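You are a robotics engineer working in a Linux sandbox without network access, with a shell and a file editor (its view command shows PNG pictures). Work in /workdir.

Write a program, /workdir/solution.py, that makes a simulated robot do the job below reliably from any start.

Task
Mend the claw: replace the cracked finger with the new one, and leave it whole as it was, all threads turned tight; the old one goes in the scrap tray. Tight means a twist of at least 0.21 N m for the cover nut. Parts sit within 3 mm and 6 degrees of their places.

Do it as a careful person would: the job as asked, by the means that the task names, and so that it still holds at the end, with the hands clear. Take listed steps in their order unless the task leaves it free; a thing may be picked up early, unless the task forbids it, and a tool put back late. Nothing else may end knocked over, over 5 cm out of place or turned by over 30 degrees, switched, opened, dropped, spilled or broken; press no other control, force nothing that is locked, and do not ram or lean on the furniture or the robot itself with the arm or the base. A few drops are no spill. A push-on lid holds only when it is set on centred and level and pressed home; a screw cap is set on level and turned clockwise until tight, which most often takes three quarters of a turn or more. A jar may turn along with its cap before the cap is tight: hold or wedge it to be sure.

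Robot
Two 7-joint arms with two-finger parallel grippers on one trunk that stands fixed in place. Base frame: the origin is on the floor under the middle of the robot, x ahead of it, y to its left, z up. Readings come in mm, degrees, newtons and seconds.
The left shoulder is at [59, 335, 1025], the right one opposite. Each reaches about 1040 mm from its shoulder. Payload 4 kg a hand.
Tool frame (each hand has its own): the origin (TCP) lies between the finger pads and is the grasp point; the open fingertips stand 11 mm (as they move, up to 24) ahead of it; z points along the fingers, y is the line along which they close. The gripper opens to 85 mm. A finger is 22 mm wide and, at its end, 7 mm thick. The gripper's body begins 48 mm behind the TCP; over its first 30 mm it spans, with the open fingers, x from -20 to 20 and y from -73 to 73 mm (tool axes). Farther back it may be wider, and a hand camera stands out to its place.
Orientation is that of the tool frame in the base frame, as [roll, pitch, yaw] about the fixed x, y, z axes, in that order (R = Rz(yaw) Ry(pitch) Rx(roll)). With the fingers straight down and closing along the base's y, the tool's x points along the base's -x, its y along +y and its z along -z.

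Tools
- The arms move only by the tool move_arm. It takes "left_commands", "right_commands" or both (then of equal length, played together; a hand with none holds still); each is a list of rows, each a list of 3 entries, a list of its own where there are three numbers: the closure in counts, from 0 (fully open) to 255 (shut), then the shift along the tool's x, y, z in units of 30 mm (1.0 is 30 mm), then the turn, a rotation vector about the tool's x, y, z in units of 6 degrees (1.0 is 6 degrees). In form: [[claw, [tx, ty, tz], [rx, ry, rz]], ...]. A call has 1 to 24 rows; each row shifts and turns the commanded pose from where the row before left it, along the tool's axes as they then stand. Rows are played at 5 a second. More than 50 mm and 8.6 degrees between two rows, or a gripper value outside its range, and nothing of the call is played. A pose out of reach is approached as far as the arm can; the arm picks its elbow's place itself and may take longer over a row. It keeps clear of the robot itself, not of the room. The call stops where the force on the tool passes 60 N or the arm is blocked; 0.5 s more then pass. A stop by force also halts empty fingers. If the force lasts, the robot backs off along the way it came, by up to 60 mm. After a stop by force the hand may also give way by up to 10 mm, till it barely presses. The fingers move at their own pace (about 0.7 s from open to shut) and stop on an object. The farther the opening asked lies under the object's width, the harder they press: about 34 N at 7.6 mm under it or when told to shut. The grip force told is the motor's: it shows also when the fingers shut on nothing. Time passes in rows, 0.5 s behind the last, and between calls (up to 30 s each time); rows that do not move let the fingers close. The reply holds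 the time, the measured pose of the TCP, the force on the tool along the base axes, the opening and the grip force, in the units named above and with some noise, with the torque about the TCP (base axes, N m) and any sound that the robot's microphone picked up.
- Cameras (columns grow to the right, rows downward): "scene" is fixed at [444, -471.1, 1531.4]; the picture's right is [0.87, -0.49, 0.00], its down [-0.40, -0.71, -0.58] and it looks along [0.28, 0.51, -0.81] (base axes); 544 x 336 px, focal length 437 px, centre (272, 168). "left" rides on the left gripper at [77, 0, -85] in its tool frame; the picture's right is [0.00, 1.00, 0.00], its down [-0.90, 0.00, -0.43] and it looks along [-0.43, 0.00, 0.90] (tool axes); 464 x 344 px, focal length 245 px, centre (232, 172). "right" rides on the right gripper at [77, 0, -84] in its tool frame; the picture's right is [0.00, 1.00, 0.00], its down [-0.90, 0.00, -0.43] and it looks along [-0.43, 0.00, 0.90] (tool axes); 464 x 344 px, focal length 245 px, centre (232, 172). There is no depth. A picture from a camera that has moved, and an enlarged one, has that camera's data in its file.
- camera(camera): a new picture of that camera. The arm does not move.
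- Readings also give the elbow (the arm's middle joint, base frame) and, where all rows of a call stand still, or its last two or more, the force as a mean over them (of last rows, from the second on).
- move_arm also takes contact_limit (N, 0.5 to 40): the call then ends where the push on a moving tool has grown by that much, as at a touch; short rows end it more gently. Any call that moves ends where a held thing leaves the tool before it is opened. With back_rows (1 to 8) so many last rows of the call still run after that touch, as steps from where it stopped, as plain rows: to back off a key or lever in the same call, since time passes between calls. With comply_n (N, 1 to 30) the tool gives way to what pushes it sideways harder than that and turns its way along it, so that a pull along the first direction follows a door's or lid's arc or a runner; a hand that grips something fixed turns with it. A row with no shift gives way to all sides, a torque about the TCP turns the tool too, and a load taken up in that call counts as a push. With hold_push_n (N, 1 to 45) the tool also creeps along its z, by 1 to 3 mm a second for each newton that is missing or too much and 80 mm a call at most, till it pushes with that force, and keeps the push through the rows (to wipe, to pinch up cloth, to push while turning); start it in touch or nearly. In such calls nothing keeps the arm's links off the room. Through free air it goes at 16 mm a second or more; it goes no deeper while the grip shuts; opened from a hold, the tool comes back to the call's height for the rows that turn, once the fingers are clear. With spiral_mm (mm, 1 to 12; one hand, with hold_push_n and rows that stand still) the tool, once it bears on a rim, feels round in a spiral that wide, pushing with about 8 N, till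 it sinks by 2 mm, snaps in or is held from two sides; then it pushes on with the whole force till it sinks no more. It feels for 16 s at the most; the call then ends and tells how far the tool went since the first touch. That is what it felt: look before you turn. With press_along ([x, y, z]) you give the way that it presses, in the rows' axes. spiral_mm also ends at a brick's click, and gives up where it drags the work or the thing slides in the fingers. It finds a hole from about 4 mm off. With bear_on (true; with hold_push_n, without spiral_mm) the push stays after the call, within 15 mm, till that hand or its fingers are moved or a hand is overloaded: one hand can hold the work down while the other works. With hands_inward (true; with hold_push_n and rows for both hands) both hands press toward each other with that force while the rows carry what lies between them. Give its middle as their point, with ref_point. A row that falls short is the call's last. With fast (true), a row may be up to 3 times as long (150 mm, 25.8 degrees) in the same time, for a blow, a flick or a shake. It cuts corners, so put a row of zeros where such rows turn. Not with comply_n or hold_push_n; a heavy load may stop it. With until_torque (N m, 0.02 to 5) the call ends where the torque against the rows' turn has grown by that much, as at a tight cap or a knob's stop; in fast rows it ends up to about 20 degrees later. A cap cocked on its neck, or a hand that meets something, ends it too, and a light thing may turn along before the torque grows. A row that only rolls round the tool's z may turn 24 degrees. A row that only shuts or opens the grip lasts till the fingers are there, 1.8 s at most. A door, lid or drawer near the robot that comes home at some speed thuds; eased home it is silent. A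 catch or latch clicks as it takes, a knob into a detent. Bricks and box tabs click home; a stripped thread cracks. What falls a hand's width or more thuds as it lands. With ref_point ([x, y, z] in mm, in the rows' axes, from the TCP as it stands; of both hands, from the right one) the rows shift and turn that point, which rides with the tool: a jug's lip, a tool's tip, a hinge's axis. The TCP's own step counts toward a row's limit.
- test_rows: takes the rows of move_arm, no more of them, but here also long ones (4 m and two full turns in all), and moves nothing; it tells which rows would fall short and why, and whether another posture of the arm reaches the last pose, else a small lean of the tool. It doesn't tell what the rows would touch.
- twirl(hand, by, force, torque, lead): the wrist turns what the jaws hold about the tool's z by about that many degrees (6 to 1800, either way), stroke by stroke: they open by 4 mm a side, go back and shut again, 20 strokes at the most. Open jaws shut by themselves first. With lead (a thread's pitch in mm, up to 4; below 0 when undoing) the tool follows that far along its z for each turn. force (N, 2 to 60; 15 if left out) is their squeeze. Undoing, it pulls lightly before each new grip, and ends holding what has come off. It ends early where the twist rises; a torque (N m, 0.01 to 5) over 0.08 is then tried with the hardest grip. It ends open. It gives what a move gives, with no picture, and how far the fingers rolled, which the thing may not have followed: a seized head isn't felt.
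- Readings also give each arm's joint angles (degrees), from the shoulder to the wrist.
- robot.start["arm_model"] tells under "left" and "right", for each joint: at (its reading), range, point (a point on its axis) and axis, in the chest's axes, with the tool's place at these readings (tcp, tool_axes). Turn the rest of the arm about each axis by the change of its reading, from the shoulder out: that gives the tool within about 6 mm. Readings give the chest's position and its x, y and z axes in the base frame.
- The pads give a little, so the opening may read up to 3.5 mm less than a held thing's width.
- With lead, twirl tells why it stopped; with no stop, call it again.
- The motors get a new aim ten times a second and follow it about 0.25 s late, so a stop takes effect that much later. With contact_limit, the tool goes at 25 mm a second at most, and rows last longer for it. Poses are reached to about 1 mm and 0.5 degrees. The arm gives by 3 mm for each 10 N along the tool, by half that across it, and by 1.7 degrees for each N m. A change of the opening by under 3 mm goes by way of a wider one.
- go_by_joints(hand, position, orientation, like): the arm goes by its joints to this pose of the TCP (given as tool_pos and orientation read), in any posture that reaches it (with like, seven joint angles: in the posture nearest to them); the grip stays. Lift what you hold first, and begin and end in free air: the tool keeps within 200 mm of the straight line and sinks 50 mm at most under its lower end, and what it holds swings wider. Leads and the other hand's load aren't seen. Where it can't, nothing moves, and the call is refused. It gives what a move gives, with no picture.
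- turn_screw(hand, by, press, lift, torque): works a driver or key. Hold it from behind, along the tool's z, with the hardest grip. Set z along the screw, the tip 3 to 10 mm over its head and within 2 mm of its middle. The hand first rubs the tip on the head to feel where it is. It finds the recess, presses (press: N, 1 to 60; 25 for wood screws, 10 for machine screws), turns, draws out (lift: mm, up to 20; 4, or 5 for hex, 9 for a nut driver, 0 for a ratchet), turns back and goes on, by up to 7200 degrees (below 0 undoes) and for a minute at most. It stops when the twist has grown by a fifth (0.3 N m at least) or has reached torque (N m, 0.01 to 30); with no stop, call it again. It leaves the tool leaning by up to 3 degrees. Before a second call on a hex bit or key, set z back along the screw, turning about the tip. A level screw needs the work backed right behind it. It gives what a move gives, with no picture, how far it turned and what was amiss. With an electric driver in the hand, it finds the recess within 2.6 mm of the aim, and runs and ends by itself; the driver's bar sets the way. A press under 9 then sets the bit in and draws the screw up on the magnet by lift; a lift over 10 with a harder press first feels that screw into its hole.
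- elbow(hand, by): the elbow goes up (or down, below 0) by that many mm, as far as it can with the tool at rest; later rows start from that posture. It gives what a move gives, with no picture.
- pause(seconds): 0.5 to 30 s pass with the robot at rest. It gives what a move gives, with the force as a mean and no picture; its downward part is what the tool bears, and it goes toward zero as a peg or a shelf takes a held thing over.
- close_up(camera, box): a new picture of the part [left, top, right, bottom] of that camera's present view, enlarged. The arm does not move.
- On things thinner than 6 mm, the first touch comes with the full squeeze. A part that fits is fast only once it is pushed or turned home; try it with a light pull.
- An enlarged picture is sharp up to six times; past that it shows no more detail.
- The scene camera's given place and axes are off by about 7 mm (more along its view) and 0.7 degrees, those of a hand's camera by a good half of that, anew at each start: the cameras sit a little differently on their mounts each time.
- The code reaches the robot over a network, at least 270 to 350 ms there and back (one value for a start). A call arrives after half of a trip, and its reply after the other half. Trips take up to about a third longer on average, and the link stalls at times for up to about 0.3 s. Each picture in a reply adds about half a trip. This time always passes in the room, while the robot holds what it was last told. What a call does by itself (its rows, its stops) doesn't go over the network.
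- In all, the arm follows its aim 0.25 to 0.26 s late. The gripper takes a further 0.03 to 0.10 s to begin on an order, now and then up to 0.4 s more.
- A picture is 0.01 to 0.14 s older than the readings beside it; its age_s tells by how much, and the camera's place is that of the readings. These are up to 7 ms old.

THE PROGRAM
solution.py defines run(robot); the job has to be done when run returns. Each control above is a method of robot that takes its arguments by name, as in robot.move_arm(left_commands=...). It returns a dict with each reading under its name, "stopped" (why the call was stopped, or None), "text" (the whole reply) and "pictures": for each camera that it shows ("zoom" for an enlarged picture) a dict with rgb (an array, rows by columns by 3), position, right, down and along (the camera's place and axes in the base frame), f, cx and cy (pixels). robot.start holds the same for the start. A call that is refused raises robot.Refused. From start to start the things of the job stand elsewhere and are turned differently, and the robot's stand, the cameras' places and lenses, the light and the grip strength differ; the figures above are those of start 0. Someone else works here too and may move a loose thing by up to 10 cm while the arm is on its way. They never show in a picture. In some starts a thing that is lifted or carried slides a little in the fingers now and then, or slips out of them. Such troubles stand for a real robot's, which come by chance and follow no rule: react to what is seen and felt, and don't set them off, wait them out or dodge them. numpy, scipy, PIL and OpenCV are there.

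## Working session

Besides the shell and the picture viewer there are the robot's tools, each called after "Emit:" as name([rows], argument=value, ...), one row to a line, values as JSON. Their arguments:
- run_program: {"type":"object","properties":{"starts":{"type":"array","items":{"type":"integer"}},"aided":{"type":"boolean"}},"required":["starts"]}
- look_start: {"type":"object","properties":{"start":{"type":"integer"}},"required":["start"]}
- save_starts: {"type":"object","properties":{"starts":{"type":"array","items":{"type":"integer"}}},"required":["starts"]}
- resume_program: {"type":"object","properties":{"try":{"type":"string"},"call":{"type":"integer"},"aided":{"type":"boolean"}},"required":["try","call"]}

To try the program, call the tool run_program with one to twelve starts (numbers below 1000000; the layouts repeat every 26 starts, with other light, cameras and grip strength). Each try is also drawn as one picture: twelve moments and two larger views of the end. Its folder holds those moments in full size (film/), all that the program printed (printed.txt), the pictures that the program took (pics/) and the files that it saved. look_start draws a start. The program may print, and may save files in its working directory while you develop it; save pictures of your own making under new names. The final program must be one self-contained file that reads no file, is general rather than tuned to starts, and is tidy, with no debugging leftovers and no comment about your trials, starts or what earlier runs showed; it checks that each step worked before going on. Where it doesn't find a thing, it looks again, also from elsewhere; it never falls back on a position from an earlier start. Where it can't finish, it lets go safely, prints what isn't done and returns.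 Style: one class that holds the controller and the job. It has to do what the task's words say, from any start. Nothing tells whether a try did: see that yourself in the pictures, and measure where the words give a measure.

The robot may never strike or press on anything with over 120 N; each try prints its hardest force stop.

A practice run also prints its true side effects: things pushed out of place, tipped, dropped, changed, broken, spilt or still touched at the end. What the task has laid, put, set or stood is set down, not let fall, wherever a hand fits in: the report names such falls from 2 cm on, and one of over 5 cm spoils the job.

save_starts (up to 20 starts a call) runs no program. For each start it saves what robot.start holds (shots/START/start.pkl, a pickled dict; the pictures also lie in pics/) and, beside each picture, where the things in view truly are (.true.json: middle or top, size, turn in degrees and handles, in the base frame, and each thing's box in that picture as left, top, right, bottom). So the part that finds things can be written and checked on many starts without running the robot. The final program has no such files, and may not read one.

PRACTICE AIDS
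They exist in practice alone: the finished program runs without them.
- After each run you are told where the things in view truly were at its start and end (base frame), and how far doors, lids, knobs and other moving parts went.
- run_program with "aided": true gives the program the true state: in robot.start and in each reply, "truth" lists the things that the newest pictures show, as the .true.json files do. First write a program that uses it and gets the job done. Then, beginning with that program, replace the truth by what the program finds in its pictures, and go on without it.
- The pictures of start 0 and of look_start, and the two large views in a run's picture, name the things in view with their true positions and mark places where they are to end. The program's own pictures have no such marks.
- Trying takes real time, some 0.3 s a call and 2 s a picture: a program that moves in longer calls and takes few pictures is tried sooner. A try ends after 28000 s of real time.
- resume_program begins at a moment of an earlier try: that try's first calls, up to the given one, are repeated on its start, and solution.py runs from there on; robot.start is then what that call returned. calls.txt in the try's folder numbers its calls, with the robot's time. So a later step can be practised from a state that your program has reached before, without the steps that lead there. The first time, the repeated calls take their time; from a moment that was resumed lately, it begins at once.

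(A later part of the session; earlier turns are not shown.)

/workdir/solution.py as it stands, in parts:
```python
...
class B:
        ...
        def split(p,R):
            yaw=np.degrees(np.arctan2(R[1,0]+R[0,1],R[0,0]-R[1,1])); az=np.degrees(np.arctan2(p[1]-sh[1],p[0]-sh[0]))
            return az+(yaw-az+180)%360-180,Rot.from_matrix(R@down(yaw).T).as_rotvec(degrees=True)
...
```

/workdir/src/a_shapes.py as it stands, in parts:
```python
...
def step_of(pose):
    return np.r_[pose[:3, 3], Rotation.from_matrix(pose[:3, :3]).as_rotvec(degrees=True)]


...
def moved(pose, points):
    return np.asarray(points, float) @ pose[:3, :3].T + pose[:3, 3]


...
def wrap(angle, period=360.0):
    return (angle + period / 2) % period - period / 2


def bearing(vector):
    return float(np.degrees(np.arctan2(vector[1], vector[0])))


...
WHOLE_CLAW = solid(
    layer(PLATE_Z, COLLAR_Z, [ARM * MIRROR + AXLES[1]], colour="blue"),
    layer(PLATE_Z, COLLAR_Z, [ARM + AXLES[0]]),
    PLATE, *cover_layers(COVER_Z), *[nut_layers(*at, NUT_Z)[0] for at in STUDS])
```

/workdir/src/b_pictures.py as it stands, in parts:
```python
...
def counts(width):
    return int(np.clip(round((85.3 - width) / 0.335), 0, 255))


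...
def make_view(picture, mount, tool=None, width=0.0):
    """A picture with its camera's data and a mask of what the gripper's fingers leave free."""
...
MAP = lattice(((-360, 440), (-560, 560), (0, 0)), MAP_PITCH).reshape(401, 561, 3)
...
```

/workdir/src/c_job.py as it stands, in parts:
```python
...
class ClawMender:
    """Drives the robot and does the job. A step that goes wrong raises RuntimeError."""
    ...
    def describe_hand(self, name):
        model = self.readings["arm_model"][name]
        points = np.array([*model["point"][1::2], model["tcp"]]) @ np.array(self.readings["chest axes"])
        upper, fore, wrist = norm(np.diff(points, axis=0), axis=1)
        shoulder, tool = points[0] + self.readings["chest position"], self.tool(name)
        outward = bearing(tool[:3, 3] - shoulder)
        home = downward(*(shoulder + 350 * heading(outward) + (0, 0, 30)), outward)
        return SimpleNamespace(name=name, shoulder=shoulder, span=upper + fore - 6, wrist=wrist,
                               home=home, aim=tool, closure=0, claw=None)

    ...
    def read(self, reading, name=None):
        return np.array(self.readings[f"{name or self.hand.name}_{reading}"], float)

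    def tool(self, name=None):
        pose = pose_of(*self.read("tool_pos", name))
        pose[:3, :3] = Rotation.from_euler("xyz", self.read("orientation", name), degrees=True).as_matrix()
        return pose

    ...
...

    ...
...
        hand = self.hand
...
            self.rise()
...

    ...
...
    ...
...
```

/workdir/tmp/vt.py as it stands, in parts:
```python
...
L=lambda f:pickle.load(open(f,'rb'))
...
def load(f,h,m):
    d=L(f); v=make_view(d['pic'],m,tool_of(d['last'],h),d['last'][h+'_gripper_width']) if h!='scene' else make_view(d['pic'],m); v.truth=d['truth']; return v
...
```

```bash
        return abs(self.tool()[2, 3] - target[2, 3])

    def roll(self, angle, lead=0.0, **options):
        count = int(np.ceil(abs(angle) / 22))
        return self.play([(0, 0, lead * angle / 360 / count, 0, 0, angle / count)] * count, **options)

    def jaws(self, width):
        self.hand.closure = counts(width)
        self.play([np.zeros(6)])

    def let_go(self):
        self.held = None
        self.jaws(self.read("gripper_width") + 11)

    def cruising(self, tool):
        """The tool pose, raised until the fingers and their load pass over the claw."""
        points = np.vstack([gripper_cloud(self.read("gripper_width")), [(0, 0, tip_depth(0))]])
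        if self.held:
            points = np.vstack([points, moved(self.hold, self.held.body.points)])
        return raised(tool, max(0, self.hand.claw[2, 3] + CRUISE - moved(tool, points)[:, 2].min()))

    def rise(self):
        target = self.cruising(self.hand.aim)
        if target[2, 3] > self.hand.aim[2, 3] + 3:
            self.move(target, 25)

    def travel(self, target, width=None):
        """Goes over everything on the table to the target, or to cruising height above it."""
        self.rise()
        if width is not None:
            self.hand.closure = counts(width)
        target = self.cruising(target)
        self.move(target)
        miss = step_of(inv(target) @ self.tool())
        if norm(miss[:3]) > 12 or norm(miss[3:]) > 5:
            raise RuntimeError("the arm did not get where it was sent")

    def use(self, hand):
        if hand is not self.hand:
            self.go_home()
            self.hand = hand

    def go_home(self):
        hand = self.hand
        if hand.claw is not None:
            self.rise()
        self.move(turned(hand.home, rz=np.clip(self.wrist_turn(hand.aim), -90, 90)))

    def nearest_hand(self, point):
        """The hand that best reaches a point given in the claw's frame."""
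        ready = [hand for hand in self.hands if hand.claw is not None]
        return min(ready, key=lambda hand: norm(moved(hand.claw, point) - hand.shoulder))

    # ------------------------------------------------------------ looking

    def look(self, point=None, radius=0.0, camera=None):
        """A view from the working hand or a named camera; with a point, a close-up round it."""
        camera = camera or self.hand.name
        mount = self.mounts[camera]
        gripper = () if camera == "scene" else (self.tool(camera), self.read("gripper_width", camera))
        if point is None:
            return make_view(self.call("camera", camera=camera)["pictures"][camera], mount, *gripper)
        place = moved(inv((gripper[0] if gripper else np.eye(4)) @ mount.place @ mount.error), point)
        half = mount.size * np.clip(radius * mount.f / max(place[2], 1) / mount.size[1], 0.07, 0.5)
        middle = np.clip(pixels_of(mount, place), half, mount.size - half)
        frame = np.round(np.r_[middle - half, middle + half]).astype(int).tolist()
        return make_view(self.call("close_up", camera=camera, box=frame)["pictures"]["zoom"], mount, *gripper)

    def hover(self, point, height, yaw):
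        """Brings the open hand over a point, so that its camera sees it."""
        yaw = self.azimuth(point) + np.clip(wrap(yaw - self.azimuth(point)), -150, 150)
        self.travel(self.within_reach(self.cruising(raised(downward(*point, yaw), height)), point), 85)

    def sight_claw(self, camera):
        """The claw's rough pose, if this camera shows it."""
        wide = self.look(camera=camera)
        level = TABLE_HEIGHTS.mean()
        sized = [(abs(np.log(area / 1800 / scale_at(wide, on_plane(wide, pixel, level)) ** 2)), pixel)
                 for pixel, area in patches_of(wide, "blue")]
        for _, pixel in sorted((patch for patch in sized if patch[0] < 1.6), key=lambda patch: patch[0])[:3]:
            point = on_plane(wide, pixel, level)
            view = self.look(point, 150, camera)
            seeds = [pose_of(*on_plane(wide, pixel, z + 35), rz=yaw) @ pose_of(55, 24, -35)
                     for z in TABLE_HEIGHTS for yaw in range(0, 360, 8)]
            pose, score = search([view], WHOLE_CLAW, seeds, (30, 30, 30, 0, 0, 20), 12)
            if score > 0.3:
                return pose
        return None

    def find_claw(self):
        """Looks with the fixed camera first, then with each hand in several directions."""
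        claw = self.sight_claw("scene")
        for swing, self.hand in product((0, -35, 35), self.hands):
            if claw is None:
                self.move(turned(self.hand.home, rz=swing) @ pose_of(40, 0, -20, ry=45))
                claw = self.sight_claw(self.hand.name)
                self.go_home()
        if claw is None:
            raise RuntimeError("the claw was not found")
        return claw

    def height_at(self, point):
        """How high the claw is at a point of its own frame, felt with the shut fingers."""
        place = moved(self.hand.claw, point)
        touch = raised(downward(*place, self.azimuth(place)), tip_depth(0))
        touch = turned(touch, rz=np.clip(self.wrist_turn(self.hand.aim), -120, 120))
        self.travel(raised(touch, 15), 0)
        if not self.move(raised(touch, -15), 4, contact_limit=TOUCH):
            raise RuntimeError("the fingers did not meet the claw")
        height = self.tool()[2, 3] - tip_depth(0) - self.hand.claw[2, 3]
        self.rise()
        return height

    def measure_claw(self):
        """Fixes the claw's pose as the working hand finds it, and the error of that hand's camera,
        from views from several sides and one touch. Notes where the table is bare."""
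        hand, views, wides = self.hand, [], []
        mount = self.mounts[hand.name]
        mount.tint = None
        yaw = bearing(hand.claw[:3, 0])
        for turn in (90, -90):
            self.hover(moved(hand.claw, (-20, 0, 0)), 240, yaw + turn)
            wides.append(self.look())
            views.append(self.look(moved(hand.claw, WHOLE_CLAW.middle), 120))
        rough = [search([view], WHOLE_CLAW, [hand.claw], (30, 30, 30, 0, 0, 10), 16)[0] for view in views]
        hand.claw = rough[0] @ pose_of(*step_of(inv(rough[0]) @ rough[1]) / 2)
        offsets = [view.camera[:3, :3].T @ (hand.claw - pose)[:3, 3] for view, pose in zip(views, rough)]
        mount.error = pose_of(*np.mean(offsets, 0)) @ mount.error
        hand.claw = refine(views, WHOLE_CLAW, hand.claw, (20, 20, 20, 0, 0, 10), (), (3, 2, 1.5, 1, 0.7), mount)
        stud = min(STUDS, key=lambda at: norm(moved(hand.claw, (*at, 0)) - hand.shoulder))
        hand.claw = raised(hand.claw, self.height_at((*stud, TOP_Z)) - TOP_Z)
        for x, y, turn in ((-10, -20, -90), (-45, 0, 0), (-10, 20, 90)):
            self.hover(moved(hand.claw, (x, y, 0)), 140, yaw + turn)
            views.append(self.look(moved(hand.claw, WHOLE_CLAW.middle), 85))
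        hand.claw = refine(views, WHOLE_CLAW, hand.claw, (20, 20, 0, 0, 0, 10), (),
                           (3, 2, 1.5, 1, 0.7, 0.5, 0.4), mount)
        if min(rate([view], WHOLE_CLAW, hand.claw[None], 0.7, ())[0] for view in views) < 0.3:
            raise RuntimeError("the views of the claw do not agree")
        self.bare = bare_table(wides, hand.claw) | (False if self.bare is None else self.bare)

    def others(self, thing, frame=np.eye(4)):
        """Every other known thing as (body, pose), in the claw's frame or carried into another."""
        return [(FRAME, frame)] + [(other.body, frame @ other.pose) for other in self.things
                                   if other is not thing and other.pose is not None]

    def confirm(self, thing, slack=3.0):
        """Checks in a close-up that the thing is where it is taken to be, and refines that."""
        claw = self.hand.claw
        pose = claw @ thing.pose
        view = self.look(moved(pose, thing.body.middle), thing.body.radius + 12)
        freedom = (slack, slack, 0, 0, 0, 0 if thing.round else slack)
        found, score = search([view], thing.body, [pose], freedom, slack, self.others(thing, claw))
        thing.sure = score > 0.3 and norm((found - pose)[:3, 3]) < 3 * slack
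        if thing.sure:
            thing.pose = inv(claw) @ found
        return thing.sure

    def without_twins(self, view, thing):
        colour = thing.body.layers[0].colour
        known = self.others(thing, self.hand.claw)
        known.append((COLLAR, self.hand.claw @ pose_of(*AXLES[1], COLLAR_Z)))
        return blanked(view, [(body, pose) for body, pose in known if body.layers[0].colour == colour])

    def sightings(self, thing, view):
        """Poses at which a wide view may show the thing, the likeliest first."""
        view, body, claw = self.without_twins(view, thing), thing.body, self.hand.claw
        extent = np.ptp(bulk_of(body.layers[0]), axis=0)
        found = []
        for pixel, area in patches_of(view, body.layers[0].colour):
            point = on_plane(view, pixel, claw[2, 3] + 10)
            share = area / scale_at(view, point) ** 2 / (extent[0] * extent[1])
            if 0.08 < share < 3 and norm(point - claw[:3, 3]) < 550 and len(found) < 5:
                seeds = seeds_at(view, body, [pixel], thing.attitudes, [claw[2, 3]], 800)
                found.append(search([view], body, seeds, (20, 20, 5, 0, 0, 20), 1 + body.radius / 12))
        return [pose for pose, score in sorted(found, key=lambda item: -item[1]) if score > 0.2]

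    def examine(self, thing, guess):
        """Finds out from two sides how the thing lies, if it is about where it was sighted."""
        body, point = thing.body, moved(guess, thing.body.middle)
        point = moved(inv(self.hand.claw), point)
        self.use(self.nearest_hand(point))
        claw, views = self.hand.claw, []
        point = moved(claw, point)
        side = np.copysign(50, self.wrist_turn(self.hand.aim))
        for turn in (side, -side):
            self.hover(point, 100 + body.radius, self.azimuth(point) + turn)
            views.append(self.without_twins(self.look(point, body.radius + 35), thing))
        pixels = [pixel for pixel, _ in patches_of(views[0], body.layers[0].colour, 150)[:3]]
        seeds = [guess]
        if pixels:
            floors = claw[2, 3] + np.array([0, 0, 0, 10, PLATE_Z, 32, COLLAR_Z, 50, NUT_Z, 69])
            seeds += list(seeds_at(views[0], body, pixels, thing.attitudes, floors))
        others, spin = self.others(thing, claw), 0 if thing.round else 15
        pose, score = search(views, body, seeds, (15, 15, 15, 10, 10, spin), 1 + body.radius / 15, others)
        if score < 0.33:
            return False
        if body is COLLAR and pose[2, 2] < 0:
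            pose = pose @ pose_of(z=16, rx=180)
        if pose[2, 2] > 0 and tilt_of(pose) < (15 if thing.round else 4) and pose[2, 3] < claw[2, 3] + 2.5:
            flat = pose_of(*pose[:2, 3], claw[2, 3], rz=bearing(pose[:3, 0]))
            pose = search(views, body, [flat], (3, 3, 0, 0, 0, spin), 2, others)[0]
        thing.pose, thing.sure = inv(claw) @ pose, True
        return True

    def hunt(self, thing):
        """Looks for a thing, first where it was last and then all round the claw."""
        stations = [(0, 0), (0, 200), (0, -200), (-100, 80), (100, -80), (0, 380), (-60, -380)]
        if thing.pose is not None:
            stations = [moved(thing.pose, thing.body.middle)[:2]] * 2 + stations
        for i, (x, y) in enumerate(stations):
            self.use(self.nearest_hand((x, y, 0)) if norm((x, y)) > 100 else self.hand)
            point = moved(self.hand.claw, (x, y, 0))
            side = np.copysign(90, self.wrist_turn(self.hand.aim))
            self.hover(point, 230, self.azimuth(point) + (-side if i else side))
            if any(self.examine(thing, guess) for guess in self.sightings(thing, self.look())[:2]):
                return
        raise RuntimeError(f"the {thing.name} was not found")

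    # ------------------------------------------------------------ planning

    @staticmethod
    def on_post(part):
        offset = inv(part.seat) @ part.pose
        return norm(offset[:2, 3]) < 3.5 and offset[2, 2] > 0.96 and -4 < offset[2, 3] < part.entry - 2

    def in_tray(self, part):
        points = moved(inv(self.tray.pose) @ part.pose, part.body.points)
        return bool((np.abs(points) < (118, 53, 30)).all())

    @staticmethod
    def release_lean(part, hold):
        """The tool's lean that sets a held part most nearly upright, and the tilt that remains."""
        period = 180 if part.body is COLLAR else 360
        needed = wrap(bearing((-hold[2, 2], hold[0, 2])) - np.mean(LEANS), period) + np.mean(LEANS)
        lean = np.clip(needed, *LEANS)
        return lean, abs(needed - lean)

    def can_reach(self, tool):
        if abs(self.wrist_turn(tool)) > 158 or self.spare_reach(self.cruising(tool)) < -3:
            return False
        if tilt_of(tool) < 1:
            return True
        steps = steps_along(self.path(self.hand.aim, tool, 150, 30))
        return "would fall short" not in self.call("test_rows", **self.rows(steps))["text"]

    def choose_grip(self, part):
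        """The best tool pose for taking the part as it lies, clear of everything around it."""
        claw = self.hand.claw
        pose = claw @ part.pose
        centre, reach_in = moved(pose, part.pinch), tip_depth(part.width)
        proper = [bearing(pose[:3, :3] @ heading(yaw + 90)) - 90 for yaw in part.yaws]
        if self.on_post(part):
            yaws = [bearing(claw[:3, 0]) + yaw for yaw in part.yaws] if part.round else proper
            return min((raised(downward(*centre, yaw), reach_in - 5) for yaw in yaws),
                       key=lambda tool: abs(self.wrist_turn(tool)))
        if not part.round:
            yaws = [(yaw, 0) for yaw in proper] + [(yaw + 180, 25) for yaw in proper]
        elif tilt_of(pose) < 20:
            yaws = [(yaw, 0) for yaw in range(0, 360, 15)]
        else:
            yaws = [(bearing(pose[:3, 2]) + turn, 0) for turn in (0, 180, 15, -15, 165, -165)]
        heights = relief(self.others(part))
        near, around, strange = widened(heights, 2), widened(heights, 10), ~self.bare & (heights == 0)
        cloud = np.vstack([gripper_cloud(part.width + 12), gripper_cloud(part.width)[:120]])
        options = []
        for (yaw, cost), pitch, roll, depth in product(yaws, (0, -12, -25, 12, 25, 40), (0, 12, -12, 24, -24),
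                                                       (5, 2, -1)):
            tool = downward(*centre, yaw) @ pose_of(ry=pitch) @ pose_of(rx=roll) @ pose_of(z=depth - reach_in)
            hold, points = inv(tool) @ pose, moved(inv(claw) @ tool, cloud)
            cells, z = cells_of(points), points[:, 2]
            cost += (0.3 * abs(pitch) + 0.3 * abs(roll) + 60 * abs(hold[1, 2]) + 2 * (5 - depth)
                     + self.release_lean(part, hold)[1] + 0.02 * abs(self.wrist_turn(tool))
                     + 40 * np.clip((near[cells] + 1.5 - z).max(), 0, 5)
                     + 0.05 * (z < around[cells]).sum() + 10 * strange[cells][z < 150].mean())
            options.append((cost, tool))
        for _, tool in sorted(options, key=lambda option: option[0]):
            if self.can_reach(tool):
                return tool
        raise RuntimeError(f"the {part.name} lies out of reach")

    def choose_place(self, part):
        """A tool pose that stands the held part on a bare piece of the table."""
        claw, hand = self.hand.claw, self.hand
        heights = relief(self.others(part))
        room = ndimage.distance_transform_edt(self.bare & (heights == 0)) * MAP_PITCH
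        around = widened(heights, 12)
        lean = self.release_lean(part, self.hold)[0]
        load = moved(self.hold, part.body.points[::8])
        cloud = np.vstack([load, gripper_cloud(part.width + 14)[::3]])
        spots = MAP[::5, ::5][room[::5, ::5] > 15]
        places, here = moved(claw, spots), moved(part.pose, part.pinch)
        far = np.max([norm((places - arm.shoulder)[:, :2], axis=1) for arm in (hand, part.owner)], 0)
        burden = 0.1 * norm((spots - here)[:, :2], axis=1) + 0.3 * np.maximum(far - 620, 0)
        options = []
        for turn in range(-135, 136, 15):
            tool = downward(0, 0, 0, self.azimuth(claw[:3, 3]) + turn) @ pose_of(ry=lean)
            tool = raised(tool, -moved(tool @ self.hold, part.body.points)[:, 2].min())
            points = moved(tool, cloud) @ claw[:3, :3]
            cells = cells_of(spots[:, None] + points)
            clear = room[cells][:, points[:, 2] < 40].min(1)
            costs = (burden - np.minimum(clear, 35) + 100 * (around[cells] > points[:, 2] + 1).any(1)
                     + 0.05 * abs(turn - self.wrist_turn(hand.aim)) + 0.005 * abs(lean * turn))
            regrip = self.wrist_turn(downward(*claw[:3, 3], bearing((tool @ self.hold)[:3, 0])))
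            costs += 100 * (len(part.yaws) == 1 and not part.round and abs(regrip) > 120)
            options += [(costs[i], pose_of(*places[i]) @ tool) for i in np.argsort(costs)[:30:6]]
        for _, tool in sorted(options, key=lambda option: option[0]):
            if self.can_reach(tool):
                return tool
        raise RuntimeError(f"there is no room to put the {part.name} down")

    # ------------------------------------------------------------ handling

    def seize(self, part):
        """Shuts the jaws and checks by their opening that they hold the part."""
        self.jaws(0)
        if abs(self.read("gripper_width") - part.width) > 3.5:
            part.sure = False
            raise RuntimeError(f"the fingers missed the {part.name}")
        self.held, self.hold = part, inv(self.tool()) @ self.hand.claw @ part.pose

    def reach_for(self, part, grip):
        self.travel(grip, part.width + 12)
        if self.feel_to(grip) > 3:
            part.sure = False
            raise RuntimeError(f"something is in the way of the {part.name}")

    def pick(self, part):
        """Takes the part up. Tells whether it is held squarely, as fitting it requires."""
        if not part.sure:
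            self.hunt(part)
        owner, point = part.owner, moved(part.pose, part.pinch)
        handy = self.spare_reach(downward(*moved(owner.claw, (*point[:2], CRUISE + 25))), owner) > 0
        self.use(owner if handy else self.nearest_hand(point))
        grip = self.choose_grip(part)
        self.hover(moved(self.hand.claw, point), 75, yaw_of(grip))
        if not self.confirm(part):
            raise RuntimeError(f"the {part.name} is not where it was")
        grip = self.choose_grip(part)
        self.reach_for(part, grip)
        self.seize(part)
        square = tilt_of(grip) < 1 and part.pose[2, 2] > 0.9999
        if square and not self.confirm(part):
            self.let_go()
            raise RuntimeError(f"the {part.name} is not held as it should be")
        self.hold = inv(self.tool()) @ self.hand.claw @ part.pose
        if self.feel_to(raised(self.hand.aim, part.entry + 6 if self.on_post(part) else 10), limit=12) > 4:
            self.let_go()
            part.sure = False
            raise RuntimeError(f"the {part.name} is stuck")
        return square and self.hand is owner and (part.round or len(part.yaws) > 1 or self.hold[0, 0] > 0)

    def set_down(self, part, place):
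        """Lowers the held part until it bears on what is under it, and lets it go."""
        self.travel(place)
        if self.feel_to(raised(place, -12)) > 24:
            under = relief([(part.body, part.pose)])
            self.bare &= widened(under, 10) == 0
            raise RuntimeError(f"the place for the {part.name} is not free")
        self.let_go()
        part.sure = part.pose[2, 2] > 0.999 and abs(part.pose[2, 3]) < 6
        if part.sure:
            part.pose = pose_of(*part.pose[:2, 3], rz=bearing(part.pose[:3, 0]))
        self.rise()

    def slide_on(self, part):
        """Lowers the held part over its post, feeling for the hole and for the teeth if need be."""
        seat = self.hand.claw @ part.seat
        goal = seat @ inv(self.hold)
        if part.round:
            yaw = min((bearing(seat[:3, 0]) + yaw for yaw in part.yaws),
                      key=lambda yaw: abs(wrap(yaw - self.azimuth(seat[:3, 3]))))
            goal = turned(goal, rz=yaw - yaw_of(goal), about=seat[:3, 3])
        rest = THREAD_LENGTH if part.body is NUT else 0.0
        self.travel(goal)
        self.move(raised(goal, part.entry + 6))
        for attempt in range(6):
            self.feel_to(at_height(self.hand.aim if attempt else goal, goal[2, 3] - 4), 3)
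            gap = self.tool()[2, 3] - goal[2, 3]
            if gap < rest + 3:
                return
            if gap > part.entry - 3:
                self.play([np.zeros(6)] * 2, hold_push_n=TOUCH, spiral_mm=3 + attempt)
            else:
                self.hand.aim = self.tool()
                self.move(pose_of(*0.2 * self.read("contact_force")[:2]) @ self.hand.aim)
        raise RuntimeError(f"the {part.name} does not go on")

    def straighten(self, finger):
        """Turns a finger on its axle back to its place, should it have been pushed aside."""
        claw = self.hand.claw
        for _ in range(3):
            self.hover(moved(claw, (-60, 0, 0)), 125, bearing(claw[:3, 0]))
            view = self.look(moved(claw @ finger.seat, finger.body.middle), 75)
            angles = np.arange(-40, 40.1, 0.5)
            poses = np.array([claw @ finger.seat @ pose_of(rz=angle) for angle in angles])
            scores = rate([view], finger.body, poses, 1.0)
            if scores.max() < 0.12:
                break
            finger.pose = inv(claw) @ poses[scores.argmax()]
            if abs(angles[scores.argmax()]) < 2.5:
                return
            self.reach_for(finger, self.choose_grip(finger))
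            self.seize(finger)
            self.move(claw @ finger.seat @ inv(self.hold), 3, contact_limit=15)
            self.let_go()
        finger.sure = False
        raise RuntimeError(f"the {finger.name} is not in its place")

    def grip_nut(self, nut, lift, side):
        """Takes a nut that stands lift mm above its seat, with the wrist at one end of its range."""
        nut.pose = raised(nut.seat, lift)
        centre = moved(self.hand.claw @ nut.pose, nut.pinch)
        grip = raised(downward(*centre, self.azimuth(centre) + side * STROKE / 2), tip_depth(nut.width) - 5)
        if norm((grip - self.hand.aim)[:3, 3]) > 10:
            self.reach_for(nut, grip)
        else:
            self.roll(self.wrist_turn(self.hand.aim) - side * STROKE / 2 + 0.01)
            self.move(grip)
        self.seize(nut)

    def comes_off(self):
        """Pulls lightly at the held nut."""
        return self.feel_to(raised(self.hand.aim, 10), 3, 5) < 3

    def unscrew(self, nut):
        for stroke in range(14):
            self.grip_nut(nut, min(stroke * STROKE / 360 * THREAD_PITCH, THREAD_LENGTH), -1)
            self.roll(-STROKE, THREAD_PITCH)
            if stroke >= 5 and self.comes_off():
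                return
            self.let_go()
        raise RuntimeError("the nut does not come off")

    def twist(self):
        """The mean twist with which the held nut resists being tightened."""
        readings = [self.read("torque")[2]]
        while len(readings) < 4 and np.mean(readings) > TIGHT - 0.05:
            self.call("pause", seconds=0.5)
            readings.append(self.read("torque")[2])
        return np.mean(readings)

    def screw_down(self, nut):
        for stroke in range(16):
            self.grip_nut(nut, max(THREAD_LENGTH - stroke * STROKE / 360 * THREAD_PITCH, 0), 1)
            if self.roll(STROKE, THREAD_PITCH, until_torque=0.16):
                for _ in range(min(20, int((self.wrist_turn(self.hand.aim) + STROKE / 2) / 4))):
                    self.roll(4)
                    if self.twist() > TIGHT:
                        self.let_go()
                        return
            self.let_go()
        raise RuntimeError("the nut does not get tight")

    # ------------------------------------------------------------ the steps

    def survey(self):
        for self.hand in self.hands:
            self.go_home()
        claw = self.find_claw()
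        points = [moved(claw, (*at, 0)) for at in ((0, 150), (0, -150))]
        for hand in self.hands:
            if any(hand is min(self.hands, key=lambda arm: norm(at - arm.shoulder)) for at in points):
                self.use(hand)
                hand.claw = claw
                self.measure_claw()
        for part in self.things[:-1]:
            part.owner = self.nearest_hand(moved(part.seat, part.pinch))
        self.hunt(self.tray)
        self.old.owner = self.nearest_hand(self.tray.pose[:3, 3])
        self.hunt(self.new)

    def take_off(self, part):
        if not part.sure:
            self.hunt(part)
        if part.body is NUT and self.on_post(part):
            self.use(part.owner)
            self.unscrew(part)
        else:
            self.pick(part)
        self.set_down(part, self.choose_place(part))

    def scrap(self, finger):
        self.pick(finger)
        if self.hand is not finger.owner:
            self.set_down(finger, self.choose_place(finger))
            self.pick(finger)
        tray = self.hand.claw @ self.tray.pose
        options = []
        for x, y, turn in product(range(-45, 46, 15), (-15, 0, 15), (0, 180)):
            pose = tray @ pose_of(x, y, 4, rz=turn) @ pose_of(*-finger.body.middle[:2])
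            tool = pose @ inv(self.hold)
            options.append((np.hypot(x, y) + 10 * max(0, 10 - self.spare_reach(self.cruising(tool)))
                            + abs(self.wrist_turn(tool)), tool))
        self.set_down(finger, min(options, key=lambda option: option[0])[1])
        finger.pose = raised(finger.pose, 4)
        self.hover(tray[:3, 3], 200, yaw_of(self.hand.aim))
        if not (self.confirm(self.tray) and self.confirm(finger) and self.in_tray(finger)):
            raise RuntimeError("the cracked finger is not in the tray")

    def put_on(self, part):
        if not part.sure:
            self.hunt(part)
        if not (part.body is NUT and self.on_post(part)):
            for _ in range(5):
                if self.pick(part):
                    break
                self.set_down(part, self.choose_place(part))
            else:
                raise RuntimeError(f"the {part.name} cannot be taken squarely")
            self.slide_on(part)
            self.let_go()
        if part.body is NUT:
            self.use(part.owner)
            self.screw_down(part)
        part.pose = part.seat
        if part is self.new:
            self.straighten(part)
        elif part is self.collar:
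            self.hover(moved(self.hand.claw @ part.seat, part.pinch), 75, yaw_of(self.hand.aim))
            self.confirm(part)
        else:
            part.sure = abs(self.height_at((*moved(part.seat, part.pinch)[:2], TOP_Z)) - TOP_Z) < 1.5
        if not part.sure:
            raise RuntimeError(f"the {part.name} does not sit right")

    def make_safe(self):
        """Stands a held part on the table, or else opens the jaws a little, and lifts the hand."""
        if self.held and self.held.body is NUT and self.on_post(self.held):
            self.let_go()
        if self.held:
            self.rise()
            self.set_down(self.held, self.choose_place(self.held))
        elif self.hand.closure == counts(0):
            self.let_go()
        if self.hand.claw is not None:
            self.rise()

    def attempt(self, step, *arguments, tries=6):
        """Does a step, and after a setback makes things safe and does it again."""
        for number in range(tries):
            try:
                if number:
                    self.make_safe()
                step(*arguments)
                return True
            except (RuntimeError, self.robot.Refused) as setback:
                print(f"Setback: {setback}.")
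        return False

    def mend(self):
        first, second = self.nuts
        steps = [("find the claw, the tray and the new finger", self.survey),
                 ("take the first nut off", self.take_off, first),
                 ("take the second nut off", self.take_off, second),
                 ("take the cover off", self.take_off, self.cover),
                 ("take the collar off", self.take_off, self.collar),
                 ("put the cracked finger in the tray", self.scrap, self.old),
                 ("fit the new finger", self.put_on, self.new),
                 ("check the blue finger", self.straighten, self.blue),
                 ("put the collar back", self.put_on, self.collar),
                 ("put the cover back", self.put_on, self.cover),
                 ("tighten the second nut", self.put_on, second),
                 ("tighten the first nut", self.put_on, first)]
        while steps and self.attempt(*steps[0][1:]):
            del steps[0]
        self.attempt(self.make_safe, tries=3)
        self.attempt(self.go_home, tries=2)
        print("Not done: " + "; ".join(step[0] for step in steps) + "." if steps else "The claw is mended.")


def run(robot):
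    ClawMender(robot).mend()
EOF
python - <<'EOF'
s=open('/workdir/src/a_shapes.py').read()
s=s.replace('''def moved(pose''','''def steps_along(poses):
    return np.array([step_of(inv(a) @ b) for a, b in zip(poses, poses[1:])])


def moved(pose''')
open('/workdir/src/a_shapes.py','w').write(s)
s=open('/workdir/src/c_job.py').read()
s=s.replace("round=body in (NUT, COLLAR),","round=body is NUT or body is COLLAR,")
open('/workdir/src/c_job.py','w').write(s)
import pickle
for i in range(26):
    s=pickle.load(open(f'/workdir/shots/{i}/start.pkl','rb'))
    import numpy as np
    print(i,[(round((s[h+'_orientation'][2]-np.degrees(np.arctan2(s[h+'_tool_pos'][1]-y,s[h+'_tool_pos'][0]-59))+180)%360-180),round(s[h+'_joint angles'][6])) for h,y in(('left',335),('right',-335))],end='; ')
EOF
```

```text
0 [(-163, 149), (158, 147)]; 1 [(154, -138), (-180, 161)]; 2 [(-171, 158), (151, 142)]; 3 [(-157, 139), (163, 143)]; 4 [(159, -153), (130, 130)]; 5 [(160, -145), (-180, -159)]; 6 [(-151, 142), (170, 144)]; 7 [(-157, 150), (168, 142)]; 8 [(-168, 161), (169, 144)]; 9 [(-155, 144), (158, 143)]; 10 [(148, -147), (132, 133)]; 11 [(-141, 141), (-149, -144)]; 12 [(-164, 146), (165, 142)]; 13 [(-167, 158), (168, 143)]; 14 [(147, -140), (132, 133)]; 15 [(-167, 147), (170, 137)]; 16 [(163, -148), (180, 143)]; 17 [(157, -139), (131, 132)]; 18 [(140, -131), (131, 132)]; 19 [(146, -138), (-180, 160)]; 20 [(-164, 151), (166, 144)]; 21 [(-156, 150), (171, 140)]; 22 [(-134, 136), (-142, -134)]; 23 [(151, -136), (-180, 147)]; 24 [(-166, 155), (170, 139)]; 25 [(-161, 140), (148, 142)]; 
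```

```bash
cd /workdir && df -h . | tail -1 && python - <<'EOF'
s=open('src/c_job.py').read()
s=s.replace('''                               home=home, aim=tool, closure=0, claw=None)''','''                               sense=np.sign(np.dot(model["axis"][-1], model["tool_axes"][2])),
                               home=home, aim=tool, closure=0, claw=None)''')
s=s.replace('''        for self.hand in self.hands:
            self.go_home()
        claw = self.find_claw()''','''        for self.hand in self.hands:
            self.roll(-self.hand.sense * self.read("joint angles")[-1] / 2)
            self.go_home()
        claw = self.find_claw()''')
s=s.replace("count = int(np.ceil(abs(angle) / 22))","count = int(abs(angle) / 23) + 1").replace(" + 0.01)",")")
open('src/c_job.py','w').write(s)
EOF
cat > src/dev.py <<'EOF'


# ======== development only
import pickle, time, traceback, builtins, os
np.set_printoptions(precision=1, suppress=True, linewidth=200)
def print(*a):
    with open('log.txt', 'a') as f: builtins.print(*a, file=f)
def fmt(p): return '(%.1f %.1f %.1f y%.1f t%.1f)' % (*p[:3, 3], bearing(p[:3, 0]), np.degrees(np.arccos(np.clip(p[2, 2], -1, 1))))
TRUE = {'nut': 'cover nut', 'cover': 'claw cover', 'collar': 'brass collar', 'tray': 'scrap tray'}
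_search = search
def search(views, body, *a, **k):
    t = time.process_time(); r = _search(views, body, *a, **k)
    name = [n for n, v in globals().items() if v is body][0]
    c = Dev.me.hand.claw
    print('      search', name, len(views), fmt(r[0] if c is None or body is WHOLE_CLAW else inv(c) @ r[0]), 'score %.2f' % r[1], '%.1fs' % (time.process_time() - t)); return r
class Dev(ClawMender):
    def __init__(s, robot):
        Dev.me = s; s.n = 0; s.truth = {}; s.done = 0; s.skip = 0; s.rng = np.random.default_rng(int(abs(robot.start['left_tool_pos'][0] * 10)) + OPT.get('seed', 0)); s.drops = 0
        if 'resume' in OPT:
            start = robot.start; st = pickle.load(open(OPT['resume'], 'rb'))
            super().__init__(SimpleNamespace(start=pickle.load(open('/workdir/shots/0/start.pkl', 'rb'))))
            s.robot, s.readings = robot, start; s.restore(st); s.skip = st['done']; s.call('pause', seconds=0.5)
        else: super().__init__(robot)
    def state(s):
        return dict(mounts=s.mounts, hands=s.hands, hand=s.hand.name, bare=None if s.bare is None else np.packbits(s.bare), done=s.done, time=s.readings['time_s'],
                    things=[{k: (v.name if k == 'owner' and v else v) for k, v in vars(t).items() if k in ('pose', 'sure', 'owner', 'lift')} for t in s.things])
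    def restore(s, st):
        s.mounts, s.hands = st['mounts'], st['hands']; H = {h.name: h for h in s.hands}; s.hand = H[st['hand']]
        s.bare = None if st['bare'] is None else np.unpackbits(st['bare'])[:MAP[..., 0].size].reshape(MAP.shape[:2]) > 0
        for t, d in zip(s.things, st['things']):
            vars(t).update(d)
            if d.get('owner'): t.owner = H[d['owner']]
    def call(s, control, **k):
        r = super().call(control, **k); s.last = r
        for l in r['text'].split('\n'):
            if not l.startswith(('left_', 'right_', 'chest', 'time_s')) and 'joints allow' not in l and control in ('move_arm', 'pause') and 'as much as was asked' not in l: print('      !', l[:170])
        if OPT.get('verbose') and control == 'move_arm': print('        ', r['time_s'], fmt(inv(s.hand.claw if s.hand.claw is not None else np.eye(4)) @ s.tool()), s.read('contact_force'), s.read('torque')[2], s.read('gripper_width'), [x for x in k if 'comm' not in x], bool(r['stopped']))
        return r
    def look(s, point=None, radius=0.0, camera=None):
        v = super().look(point, radius, camera); s.n += 1
        p = dict(list(s.last['pictures'].values())[0]); p['rgb'] = cv2.imencode('.png', p['rgb'])[1]; cam = camera or s.hand.name
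        pickle.dump(dict(pic=p, cam=cam, tool=v.tool, width=0 if cam == 'scene' else s.read('gripper_width', cam), state=s.state(), truth=s.last.get('truth'), point=point), open('v%03d.pkl' % s.n, 'wb'))
        print('      look v%03d' % s.n, cam, 'wide' if point is None else 'zoom'); return v
    def play(s, steps, **o):
        steps = np.array(steps, float)
        if s.held and not o and len(steps) > 2 and norm(steps[:, :2].sum(0)) > 20 and s.drops < OPT.get('drops', 0) and s.rng.random() < OPT.get('p', .3) and any(n in s.held.name for n in OPT.get('only', [''])):
            k = s.rng.integers(1, len(steps) + 1); super().play(steps[:k]); s.drops += 1; print('  INJECTED DROP', s.held.name, fmt(s.held.pose))
            s.call('move_arm', **{s.hand.name + '_commands': [[counts(s.held.width + 8), [0, 0, 0], [0, 0, 0]]] * 2}); return super().play([np.zeros(6)] * 4)
        return super().play(steps, **o)
    def attempt(s, step, *a, **k):
        s.done += 1
        if s.done <= s.skip: return True
        if s.done > OPT.get('until', 99): return False
        print('== step', s.done, 't', s.readings['time_s'])
        r = super().attempt(step, *a, **k)
        pickle.dump(s.state(), open('state%d.pkl' % s.done, 'wb')); return r
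def traced(name):
    f = getattr(ClawMender, name)
    def g(s, *a, **k):
        t = time.process_time(); r = f(s, *a, **k); x = a[0] if a and hasattr(a[0], 'body') else None; c = s.hand.claw
        out = [name, s.hand.name[0], x.name if x else '', 't%.0f' % s.readings['time_s']]
        if isinstance(r, np.ndarray) and r.shape == (4, 4): out += ['->', fmt(r if c is None else inv(c) @ r), 'cpu %.1f' % (time.process_time() - t)]
        elif r is not None: out += ['->', np.round(r, 2)]
        if x and x.pose is not None and not name.startswith('choose'): out += [fmt(x.pose), 'w', s.read('gripper_width')]
        if name == 'measure_claw': out += [fmt(c), step_of(s.mounts[s.hand.name].error)]
        if name == 'slide_on': out += ['F', s.read('contact_force')]
        if x and x.pose is not None and s.last.get('truth') and not name.startswith('choose'):
            m = moved(c @ x.pose, x.body.middle); T = [t for t in s.last['truth'] if t['name'] == TRUE.get(x.name, x.name)]
            if T: t = min(T, key=lambda t: norm(t['centre'] - m)); out += ['TRUE off', t['centre'] - m, 'y', round(wrap(t['yaw'] + 90 - bearing(c[:3, 0]))), 't', t['tilt']]
        print('  ', *out); return r
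    setattr(Dev, name, g)
for n in 'find_claw measure_claw height_at confirm examine choose_grip choose_place pick set_down slide_on straighten comes_off twist screw_down check_hold'.split():
    if hasattr(ClawMender, n): traced(n)
def run(robot):
    try: Dev(robot).mend()
    except Exception: print(traceback.format_exc()); raise
EOF
cat > tmp/build.py <<'EOF'
import sys,pickle
s=''.join(open('/workdir/src/'+f).read() for f in('a_shapes.py','b_pictures.py','c_job.py'))
if sys.argv[1:]!=['final']:
    O=eval('dict(%s)'%','.join(sys.argv[1:]))
    if 'resume' in O:
        r,k=O['resume']; O['resume']=f'/workdir/runs/{r}/state{k}.pkl'; t=pickle.load(open(O['resume'],'rb'))['time']
        print('resume at call',[l.split()[0] for l in open(f'/workdir/runs/{r}/calls.txt') if l[0].isdigit() and float(l.split()[1])<=t+.06][-1])
    s+='\nOPT=%r\n'%O+open('/workdir/src/dev.py').read()
compile(s,'s','exec'); open('/workdir/solution.py','w').write(s)
EOF
cat >> tmp/vt.py <<'EOF'
exec(open('/workdir/src/c_job.py').read())
def V(run,n,mount=None):
    d=L(f'/workdir/runs/{run}/v{n:03d}.pkl'); d['pic']['rgb']=cv2.imdecode(d['pic']['rgb'],1); m=mount or d['state']['mounts'][d['cam']]
    v=make_view(d['pic'],m,d['tool'],d['width']); v.d=d; v.truth=d['truth']; v.claw=[h.claw for h in d['state']['hands'] if h.name==d['state']['hand']][0]; return v
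def ctl(st):
    s=ClawMender(SimpleNamespace(start=L('/workdir/shots/0/start.pkl')))
    s.mounts, s.hands = st['mounts'], st['hands']; H = {h.name: h for h in s.hands}; s.hand = H[st['hand']]
    s.bare = None if st['bare'] is None else np.unpackbits(st['bare'])[:MAP[..., 0].size].reshape(MAP.shape[:2]) > 0
    for t, d in zip(s.things, st['things']):
        vars(t).update(d)
        if d.get('owner'): t.owner = H[d['owner']]
    return s
EOF
python tmp/build.py until=1 && time python -c "import solution"
```

```text
/dev/vda        252G  1.9G   80G   3% /
real	0m0.491s
user	0m0.528s
sys	0m0.088s
```

Emit:
run_program(starts=[0,11])

```text
start 0: the program crashed; ended at 80 s after 47 calls; force stops 0; side effects: none; picture: runs/013_start0/film.png
truly, at the start (base frame, mm): blue finger middle [622.0, -58.0, 772.0], turned -90.0 degrees; new finger middle [727.0, 103.0, 748.0], turned 123.0 degrees; brass collar middle [666.0, -20.0, 788.0], turned -90.0 degrees; brass collar middle [666.0, -60.0, 788.0], turned -90.0 degrees; claw cover middle [679.0, -40.0, 807.0], turned -90.0 degrees; cover nut middle [692.0, 16.0, 809.0], turned -90.0 degrees; cover nut middle [692.0, -96.0, 809.0], turned -90.0 degrees; cracked finger middle [624.0, -23.0, 772.0], turned -90.0 degrees; scrap top [679.0, -181.0, 744.0], turned -93.0 degrees; scrap tray middle [679.0, -181.0, 752.0], turned -93.0 degrees
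truly, at the end (base frame, mm): pinion middle [701.0, -20.0, 772.0], turned -75.0 degrees; blue finger middle [622.0, -58.0, 772.0], turned -90.0 degrees; new finger middle [727.0, 103.0, 748.0], turned 123.0 degrees; claw cover middle [679.0, -40.0, 807.0], turned -90.0 degrees; cover nut middle [692.0, 16.0, 809.0], turned -90.0 degrees; cover nut middle [692.0, -96.0, 809.0], turned -90.0 degrees; cracked finger middle [624.0, -23.0, 772.0], turned -90.0 degrees; scrap top [679.0, -181.0, 744.0], turned -93.0 degrees; scrap tray middle [679.0, -181.0, 752.0], turned -93.0 degrees; leaflet middle [977.0, -79.0, 873.0], turned -93.0 degrees; purple t-shirt middle [662.0, -503.0, 764.0], its own corners (two of the hem, then the upper outer ends) [[594.0, -514.0, 741.0], [619.0, -512.0, 742.0], [695.0, -549.0, 741.0], [587.0, -394.0, 741.0]], the middle of its top edge [708.0, -454.0, 742.0], 20% lying open; door middle [100.0, 522.0, 999.0], turned to 0.0 degrees (shut 0.0, open 100.0)
truly, parts that move: door turns from 0 (shut) to 100 (open) degrees: 0 at the start, 0 to 0 on the way, 0 at the end
Traceback (most recent call last):
  File "solution.py", line 1358, in run
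    try: Dev(robot).mend()
         ~~~~~~~~~~~~~~~^^
  File "solution.py", line 1273, in mend
    while steps and self.attempt(*steps[0][1:]):
                    ~~~~~~~~~~~~^^^^^^^^^^^^^^^
  File "solution.py", line 1338, in attempt
    r = super().attempt(step, *a, **k)
  File "solution.py", line 1253, in attempt
    step(*arguments)
    ~~~~^^^^^^^^^^^^
  File "solution.py", line 1177, in survey
    self.hunt(self.tray)
    ~~~~~~~~~^^^^^^^^^^^
  File "solution.py", line 923, in hunt
    if any(self.examine(thing, guess) for guess in self.sightings(thing, self.look())[:2]):
       ~~~^^^^^^^^^^^^^^^^^^^^^^^^^^^^^^^^^^^^^^^^^^^^^^^^^^^^^^^^^^^^^^^^^^^^^^^^^^^^^^^^
  File "solution.py", line 923, in <genexpr>
    if any(self.examine(thing, guess) for guess in self.sightings(thing, self.look())[:2]):
           ~~~~~~~~~~~~^^^^^^^^^^^^^^
  File "solution.py", line 1346, in g
    elif r is not None: out += ['->', np.round(r, 2)]
                                      ~~~~~~~~^^^^^^
numpy._core._exceptions._UFuncOutputCastingError: Cannot cast ufunc 'multiply' output from dtype('float64') to dtype('bool') with casting rule 'same_kind'

start 11: the program crashed; ended at 46 s after 27 calls; force stops 0; side effects: none; picture: runs/013_start11/film.png
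truly, at the start (base frame, mm): blue finger middle [364.0, -516.0, 772.0], turned -135.0 degrees; new finger middle [681.0, -358.0, 748.0], turned 145.0 degrees; brass collar middle [393.0, -549.0, 788.0], turned -135.0 degrees; claw cover middle [416.0, -544.0, 807.0], turned -135.0 degrees; cover nut middle [465.0, -513.0, 809.0], turned -135.0 degrees; cover nut middle [386.0, -593.0, 809.0], turned -135.0 degrees; cracked finger middle [390.0, -493.0, 772.0], turned -135.0 degrees; scrap top [274.0, -713.0, 744.0], turned -135.0 degrees; door lever middle [609.0, 59.0, 1021.0], turned to -0.0 degrees (shut 0.0, open 40.0); door middle [404.0, 263.0, 999.0], turned to 0.0 degrees (shut 0.0, open 100.0); scrap tray middle [274.0, -713.0, 752.0], turned -135.0 degrees; leaflet middle [571.0, -801.0, 873.0], turned -141.0 degrees
truly, at the end (base frame, mm): pinion middle [446.0, -545.0, 772.0], turned -120.0 degrees; blue finger middle [364.0, -516.0, 772.0], turned -135.0 degrees; new finger middle [681.0, -358.0, 748.0], turned 145.0 degrees; brass collar middle [393.0, -549.0, 788.0], turned -135.0 degrees; claw cover middle [416.0, -544.0, 807.0], turned -135.0 degrees; cover nut middle [465.0, -513.0, 809.0], turned -135.0 degrees; cover nut middle [386.0, -593.0, 809.0], turned -135.0 degrees; cracked finger middle [390.0, -493.0, 772.0], turned -135.0 degrees; scrap top [274.0, -713.0, 744.0], turned -135.0 degrees; door middle [404.0, 263.0, 999.0], turned to 0.0 degrees (shut 0.0, open 100.0); scrap tray middle [274.0, -713.0, 752.0], turned -135.0 degrees; door lever middle [609.0, 59.0, 1021.0], turned to -0.0 degrees (shut 0.0, open 40.0); purple t-shirt middle [77.0, -859.0, 764.0], its own corners (two of the hem, then the upper outer ends) [[21.0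, -819.0, 741.0], [41.0, -835.0, 742.0], [68.0, -915.0, 741.0], [101.0, -729.0, 741.0]], the middle of its top edge [144.0, -857.0, 742.0], 20% lying open; leaflet middle [571.0, -801.0, 873.0], turned -141.0 degrees; folded teal t-shirt middle [244.0, -1037.0, 771.0], turned -134.0 degrees; folded teal t-shirt middle [243.0, -1029.0, 750.0], turned -136.0 degrees
truly, parts that move: door lever turns from 0 (shut) to 40 (open) degrees: -0 at the start, -0 to -0 on the way, -0 at the end; door turns from 0 (shut) to 100 (open) degrees: 0 at the start, 0 to 0 on the way, 0 at the end
Traceback (most recent call last):
  File "solution.py", line 1358, in run
    try: Dev(robot).mend()
         ~~~~~~~~~~~~~~~^^
  File "solution.py", line 1273, in mend
    while steps and self.attempt(*steps[0][1:]):
                    ~~~~~~~~~~~~^^^^^^^^^^^^^^^
  File "solution.py", line 1338, in attempt
    r = super().attempt(step, *a, **k)
  File "solution.py", line 1253, in attempt
    step(*arguments)
    ~~~~^^^^^^^^^^^^
  File "solution.py", line 1177, in survey
    self.hunt(self.tray)
    ~~~~~~~~~^^^^^^^^^^^
  File "solution.py", line 923, in hunt
    if any(self.examine(thing, guess) for guess in self.sightings(thing, self.look())[:2]):
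       ~~~^^^^^^^^^^^^^^^^^^^^^^^^^^^^^^^^^^^^^^^^^^^^^^^^^^^^^^^^^^^^^^^^^^^^^^^^^^^^^^^^
  File "solution.py", line 923, in <genexpr>
    if any(self.examine(thing, guess) for guess in self.sightings(thing, self.look())[:2]):
           ~~~~~~~~~~~~^^^^^^^^^^^^^^
  File "solution.py", line 1346, in g
    elif r is not None: out += ['->', np.round(r, 2)]
                                      ~~~~~~~~^^^^^^
numpy._core._exceptions._UFuncOutputCastingError: Cannot cast ufunc 'multiply' output from dtype('float64') to dtype('bool') with casting rule 'same_kind'
```

```bash
cd /workdir && for d in runs/013*; do echo $d; head -70 $d/log.txt | cut -c1-200; done
```

```text
runs/013_start0
== step 1 t 0.0
      look v001 scene wide
      look v002 scene zoom
      search WHOLE_CLAW 1 (668.8 -23.4 727.3 y0.6 t0.0) score 0.64 0.7s
   find_claw r  t6 -> (668.8 -23.4 727.3 y0.6 t0.0) cpu 0.8
      look v003 left wide
      look v004 left zoom
      look v005 left wide
      look v006 left zoom
      search WHOLE_CLAW 1 (662.5 -40.3 733.0 y0.0 t0.0) score 0.59 0.5s
      search WHOLE_CLAW 1 (669.2 -40.5 732.8 y0.2 t0.0) score 0.64 0.4s
   height_at l  t29 -> 83.69
      look v007 left zoom
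      look v008 left zoom
      look v009 left zoom
   measure_claw l  t39 (665.6 -40.4 739.7 y-0.2 t0.0) [ 5.   3.  -6.2 -0.  -0.4  0.2]
      look v010 right wide
      look v011 right zoom
      look v012 right wide
      look v013 right zoom
      search WHOLE_CLAW 1 (664.2 -38.2 734.9 y-0.1 t0.0) score 0.63 0.4s
      search WHOLE_CLAW 1 (671.4 -42.3 734.6 y0.1 t0.0) score 0.67 0.4s
   height_at r  t59 -> 81.8
      look v014 right zoom
      look v015 right zoom
      look v016 right zoom
   measure_claw r  t69 (667.7 -40.3 739.7 y-0.0 t0.0) [ 4.7  3.6 -3.7 -0.1 -0.2 -0. ]
      look v017 right wide
      search TRAY 1 (14.1 -143.9 -2.0 y177.1 t0.0) score 0.56 0.4s
      look v018 right zoom
      look v019 right zoom
      search TRAY 2 (14.3 -140.5 -0.5 y-3.4 t2.1) score 0.66 1.2s
      search TRAY 2 (14.3 -141.2 0.0 y-3.5 t0.0) score 0.64 0.2s
Traceback (most recent call last):
  File "solution.py", line 1358, in run
    try: Dev(robot).mend()
         ~~~~~~~~~~~~~~~^^
  File "solution.py", line 1273, in mend
    while steps and self.attempt(*steps[0][1:]):
                    ~~~~~~~~~~~~^^^^^^^^^^^^^^^
  File "solution.py", line 1338, in attempt
    r = super().attempt(step, *a, **k)
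  File "solution.py", line 1253, in attempt
    step(*arguments)
    ~~~~^^^^^^^^^^^^
  File "solution.py", line 1177, in survey
    self.hunt(self.tray)
    ~~~~~~~~~^^^^^^^^^^^
  File "solution.py", line 923, in hunt
    if any(self.examine(thing, guess) for guess in self.sightings(thing, self.look())[:2]):
       ~~~^^^^^^^^^^^^^^^^^^^^^^^^^^^^^^^^^^^^^^^^^^^^^^^^^^^^^^^^^^^^^^^^^^^^^^^^^^^^^^^^
  File "solution.py", line 923, in <genexpr>
    if any(self.examine(thing, guess) for guess in self.sightings(thing, self.look())[:2]):
           ~~~~~~~~~~~~^^^^^^^^^^^^^^
  File "solution.py", line 1346, in g
    elif r is not None: out += ['->', np.round(r, 2)]
                                      ~~~~~~~~^^^^^^
numpy._core._exceptions._UFuncOutputCastingError: Cannot cast ufunc 'multiply' output from dtype('float64') to dtype('bool') with casting rule 'same_kind'

runs/013_start11
== step 1 t 0.0
      look v001 scene wide
      look v002 scene zoom
      search WHOLE_CLAW 1 (392.2 -529.8 732.7 y-44.7 t0.0) score 0.59 0.6s
   find_claw r  t7 -> (392.2 -529.8 732.7 y-44.7 t0.0) cpu 0.7
      look v003 right wide
      look v004 right zoom
      look v005 right wide
      look v006 right zoom
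      search WHOLE_CLAW 1 (408.1 -534.2 745.5 y-45.0 t0.0) score 0.60 0.5s
      search WHOLE_CLAW 1 (407.9 -533.6 745.3 y-44.8 t0.0) score 0.60 0.5s
   height_at r  t27 -> 70.92
      look v007 right zoom
      look v008 right zoom
      look v009 right zoom
   measure_claw r  t35 (408.0 -533.8 739.7 y-44.7 t0.0) [-2.5 -3.2  5.1 -0.1  0.5 -0. ]
      look v010 right wide
      search TRAY 1 (35.3 -227.6 -6.6 y-179.9 t0.0) score 0.49 0.5s
      look v011 right zoom
      look v012 right zoom
      search TRAY 2 (31.6 -220.2 -1.6 y-0.1 t1.5) score 0.67 1.2s
      search TRAY 2 (31.6 -219.5 0.0 y-0.1 t0.0) score 0.61 0.2s
Traceback (most recent call last):
  File "solution.py", line 1358, in run
    try: Dev(robot).mend()
         ~~~~~~~~~~~~~~~^^
  File "solution.py", line 1273, in mend
    while steps and self.attempt(*steps[0][1:]):
                    ~~~~~~~~~~~~^^^^^^^^^^^^^^^
  File "solution.py", line 1338, in attempt
    r = super().attempt(step, *a, **k)
  File "solution.py", line 1253, in attempt
    step(*arguments)
    ~~~~^^^^^^^^^^^^
  File "solution.py", line 1177, in survey
    self.hunt(self.tray)
    ~~~~~~~~~^^^^^^^^^^^
  File "solution.py", line 923, in hunt
    if any(self.examine(thing, guess) for guess in self.sightings(thing, self.look())[:2]):
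       ~~~^^^^^^^^^^^^^^^^^^^^^^^^^^^^^^^^^^^^^^^^^^^^^^^^^^^^^^^^^^^^^^^^^^^^^^^^^^^^^^^^
  File "solution.py", line 923, in <genexpr>
    if any(self.examine(thing, guess) for guess in self.sightings(thing, self.look())[:2]):
           ~~~~~~~~~~~~^^^^^^^^^^^^^^
  File "solution.py", line 1346, in g
    elif r is not None: out += ['->', np.round(r, 2)]
                                      ~~~~~~~~^^^^^^
numpy._core._exceptions._UFuncOutputCastingError: Cannot cast ufunc 'multiply' output from dtype('float64') to dtype('bool') with casting rule 'same_kind'
```

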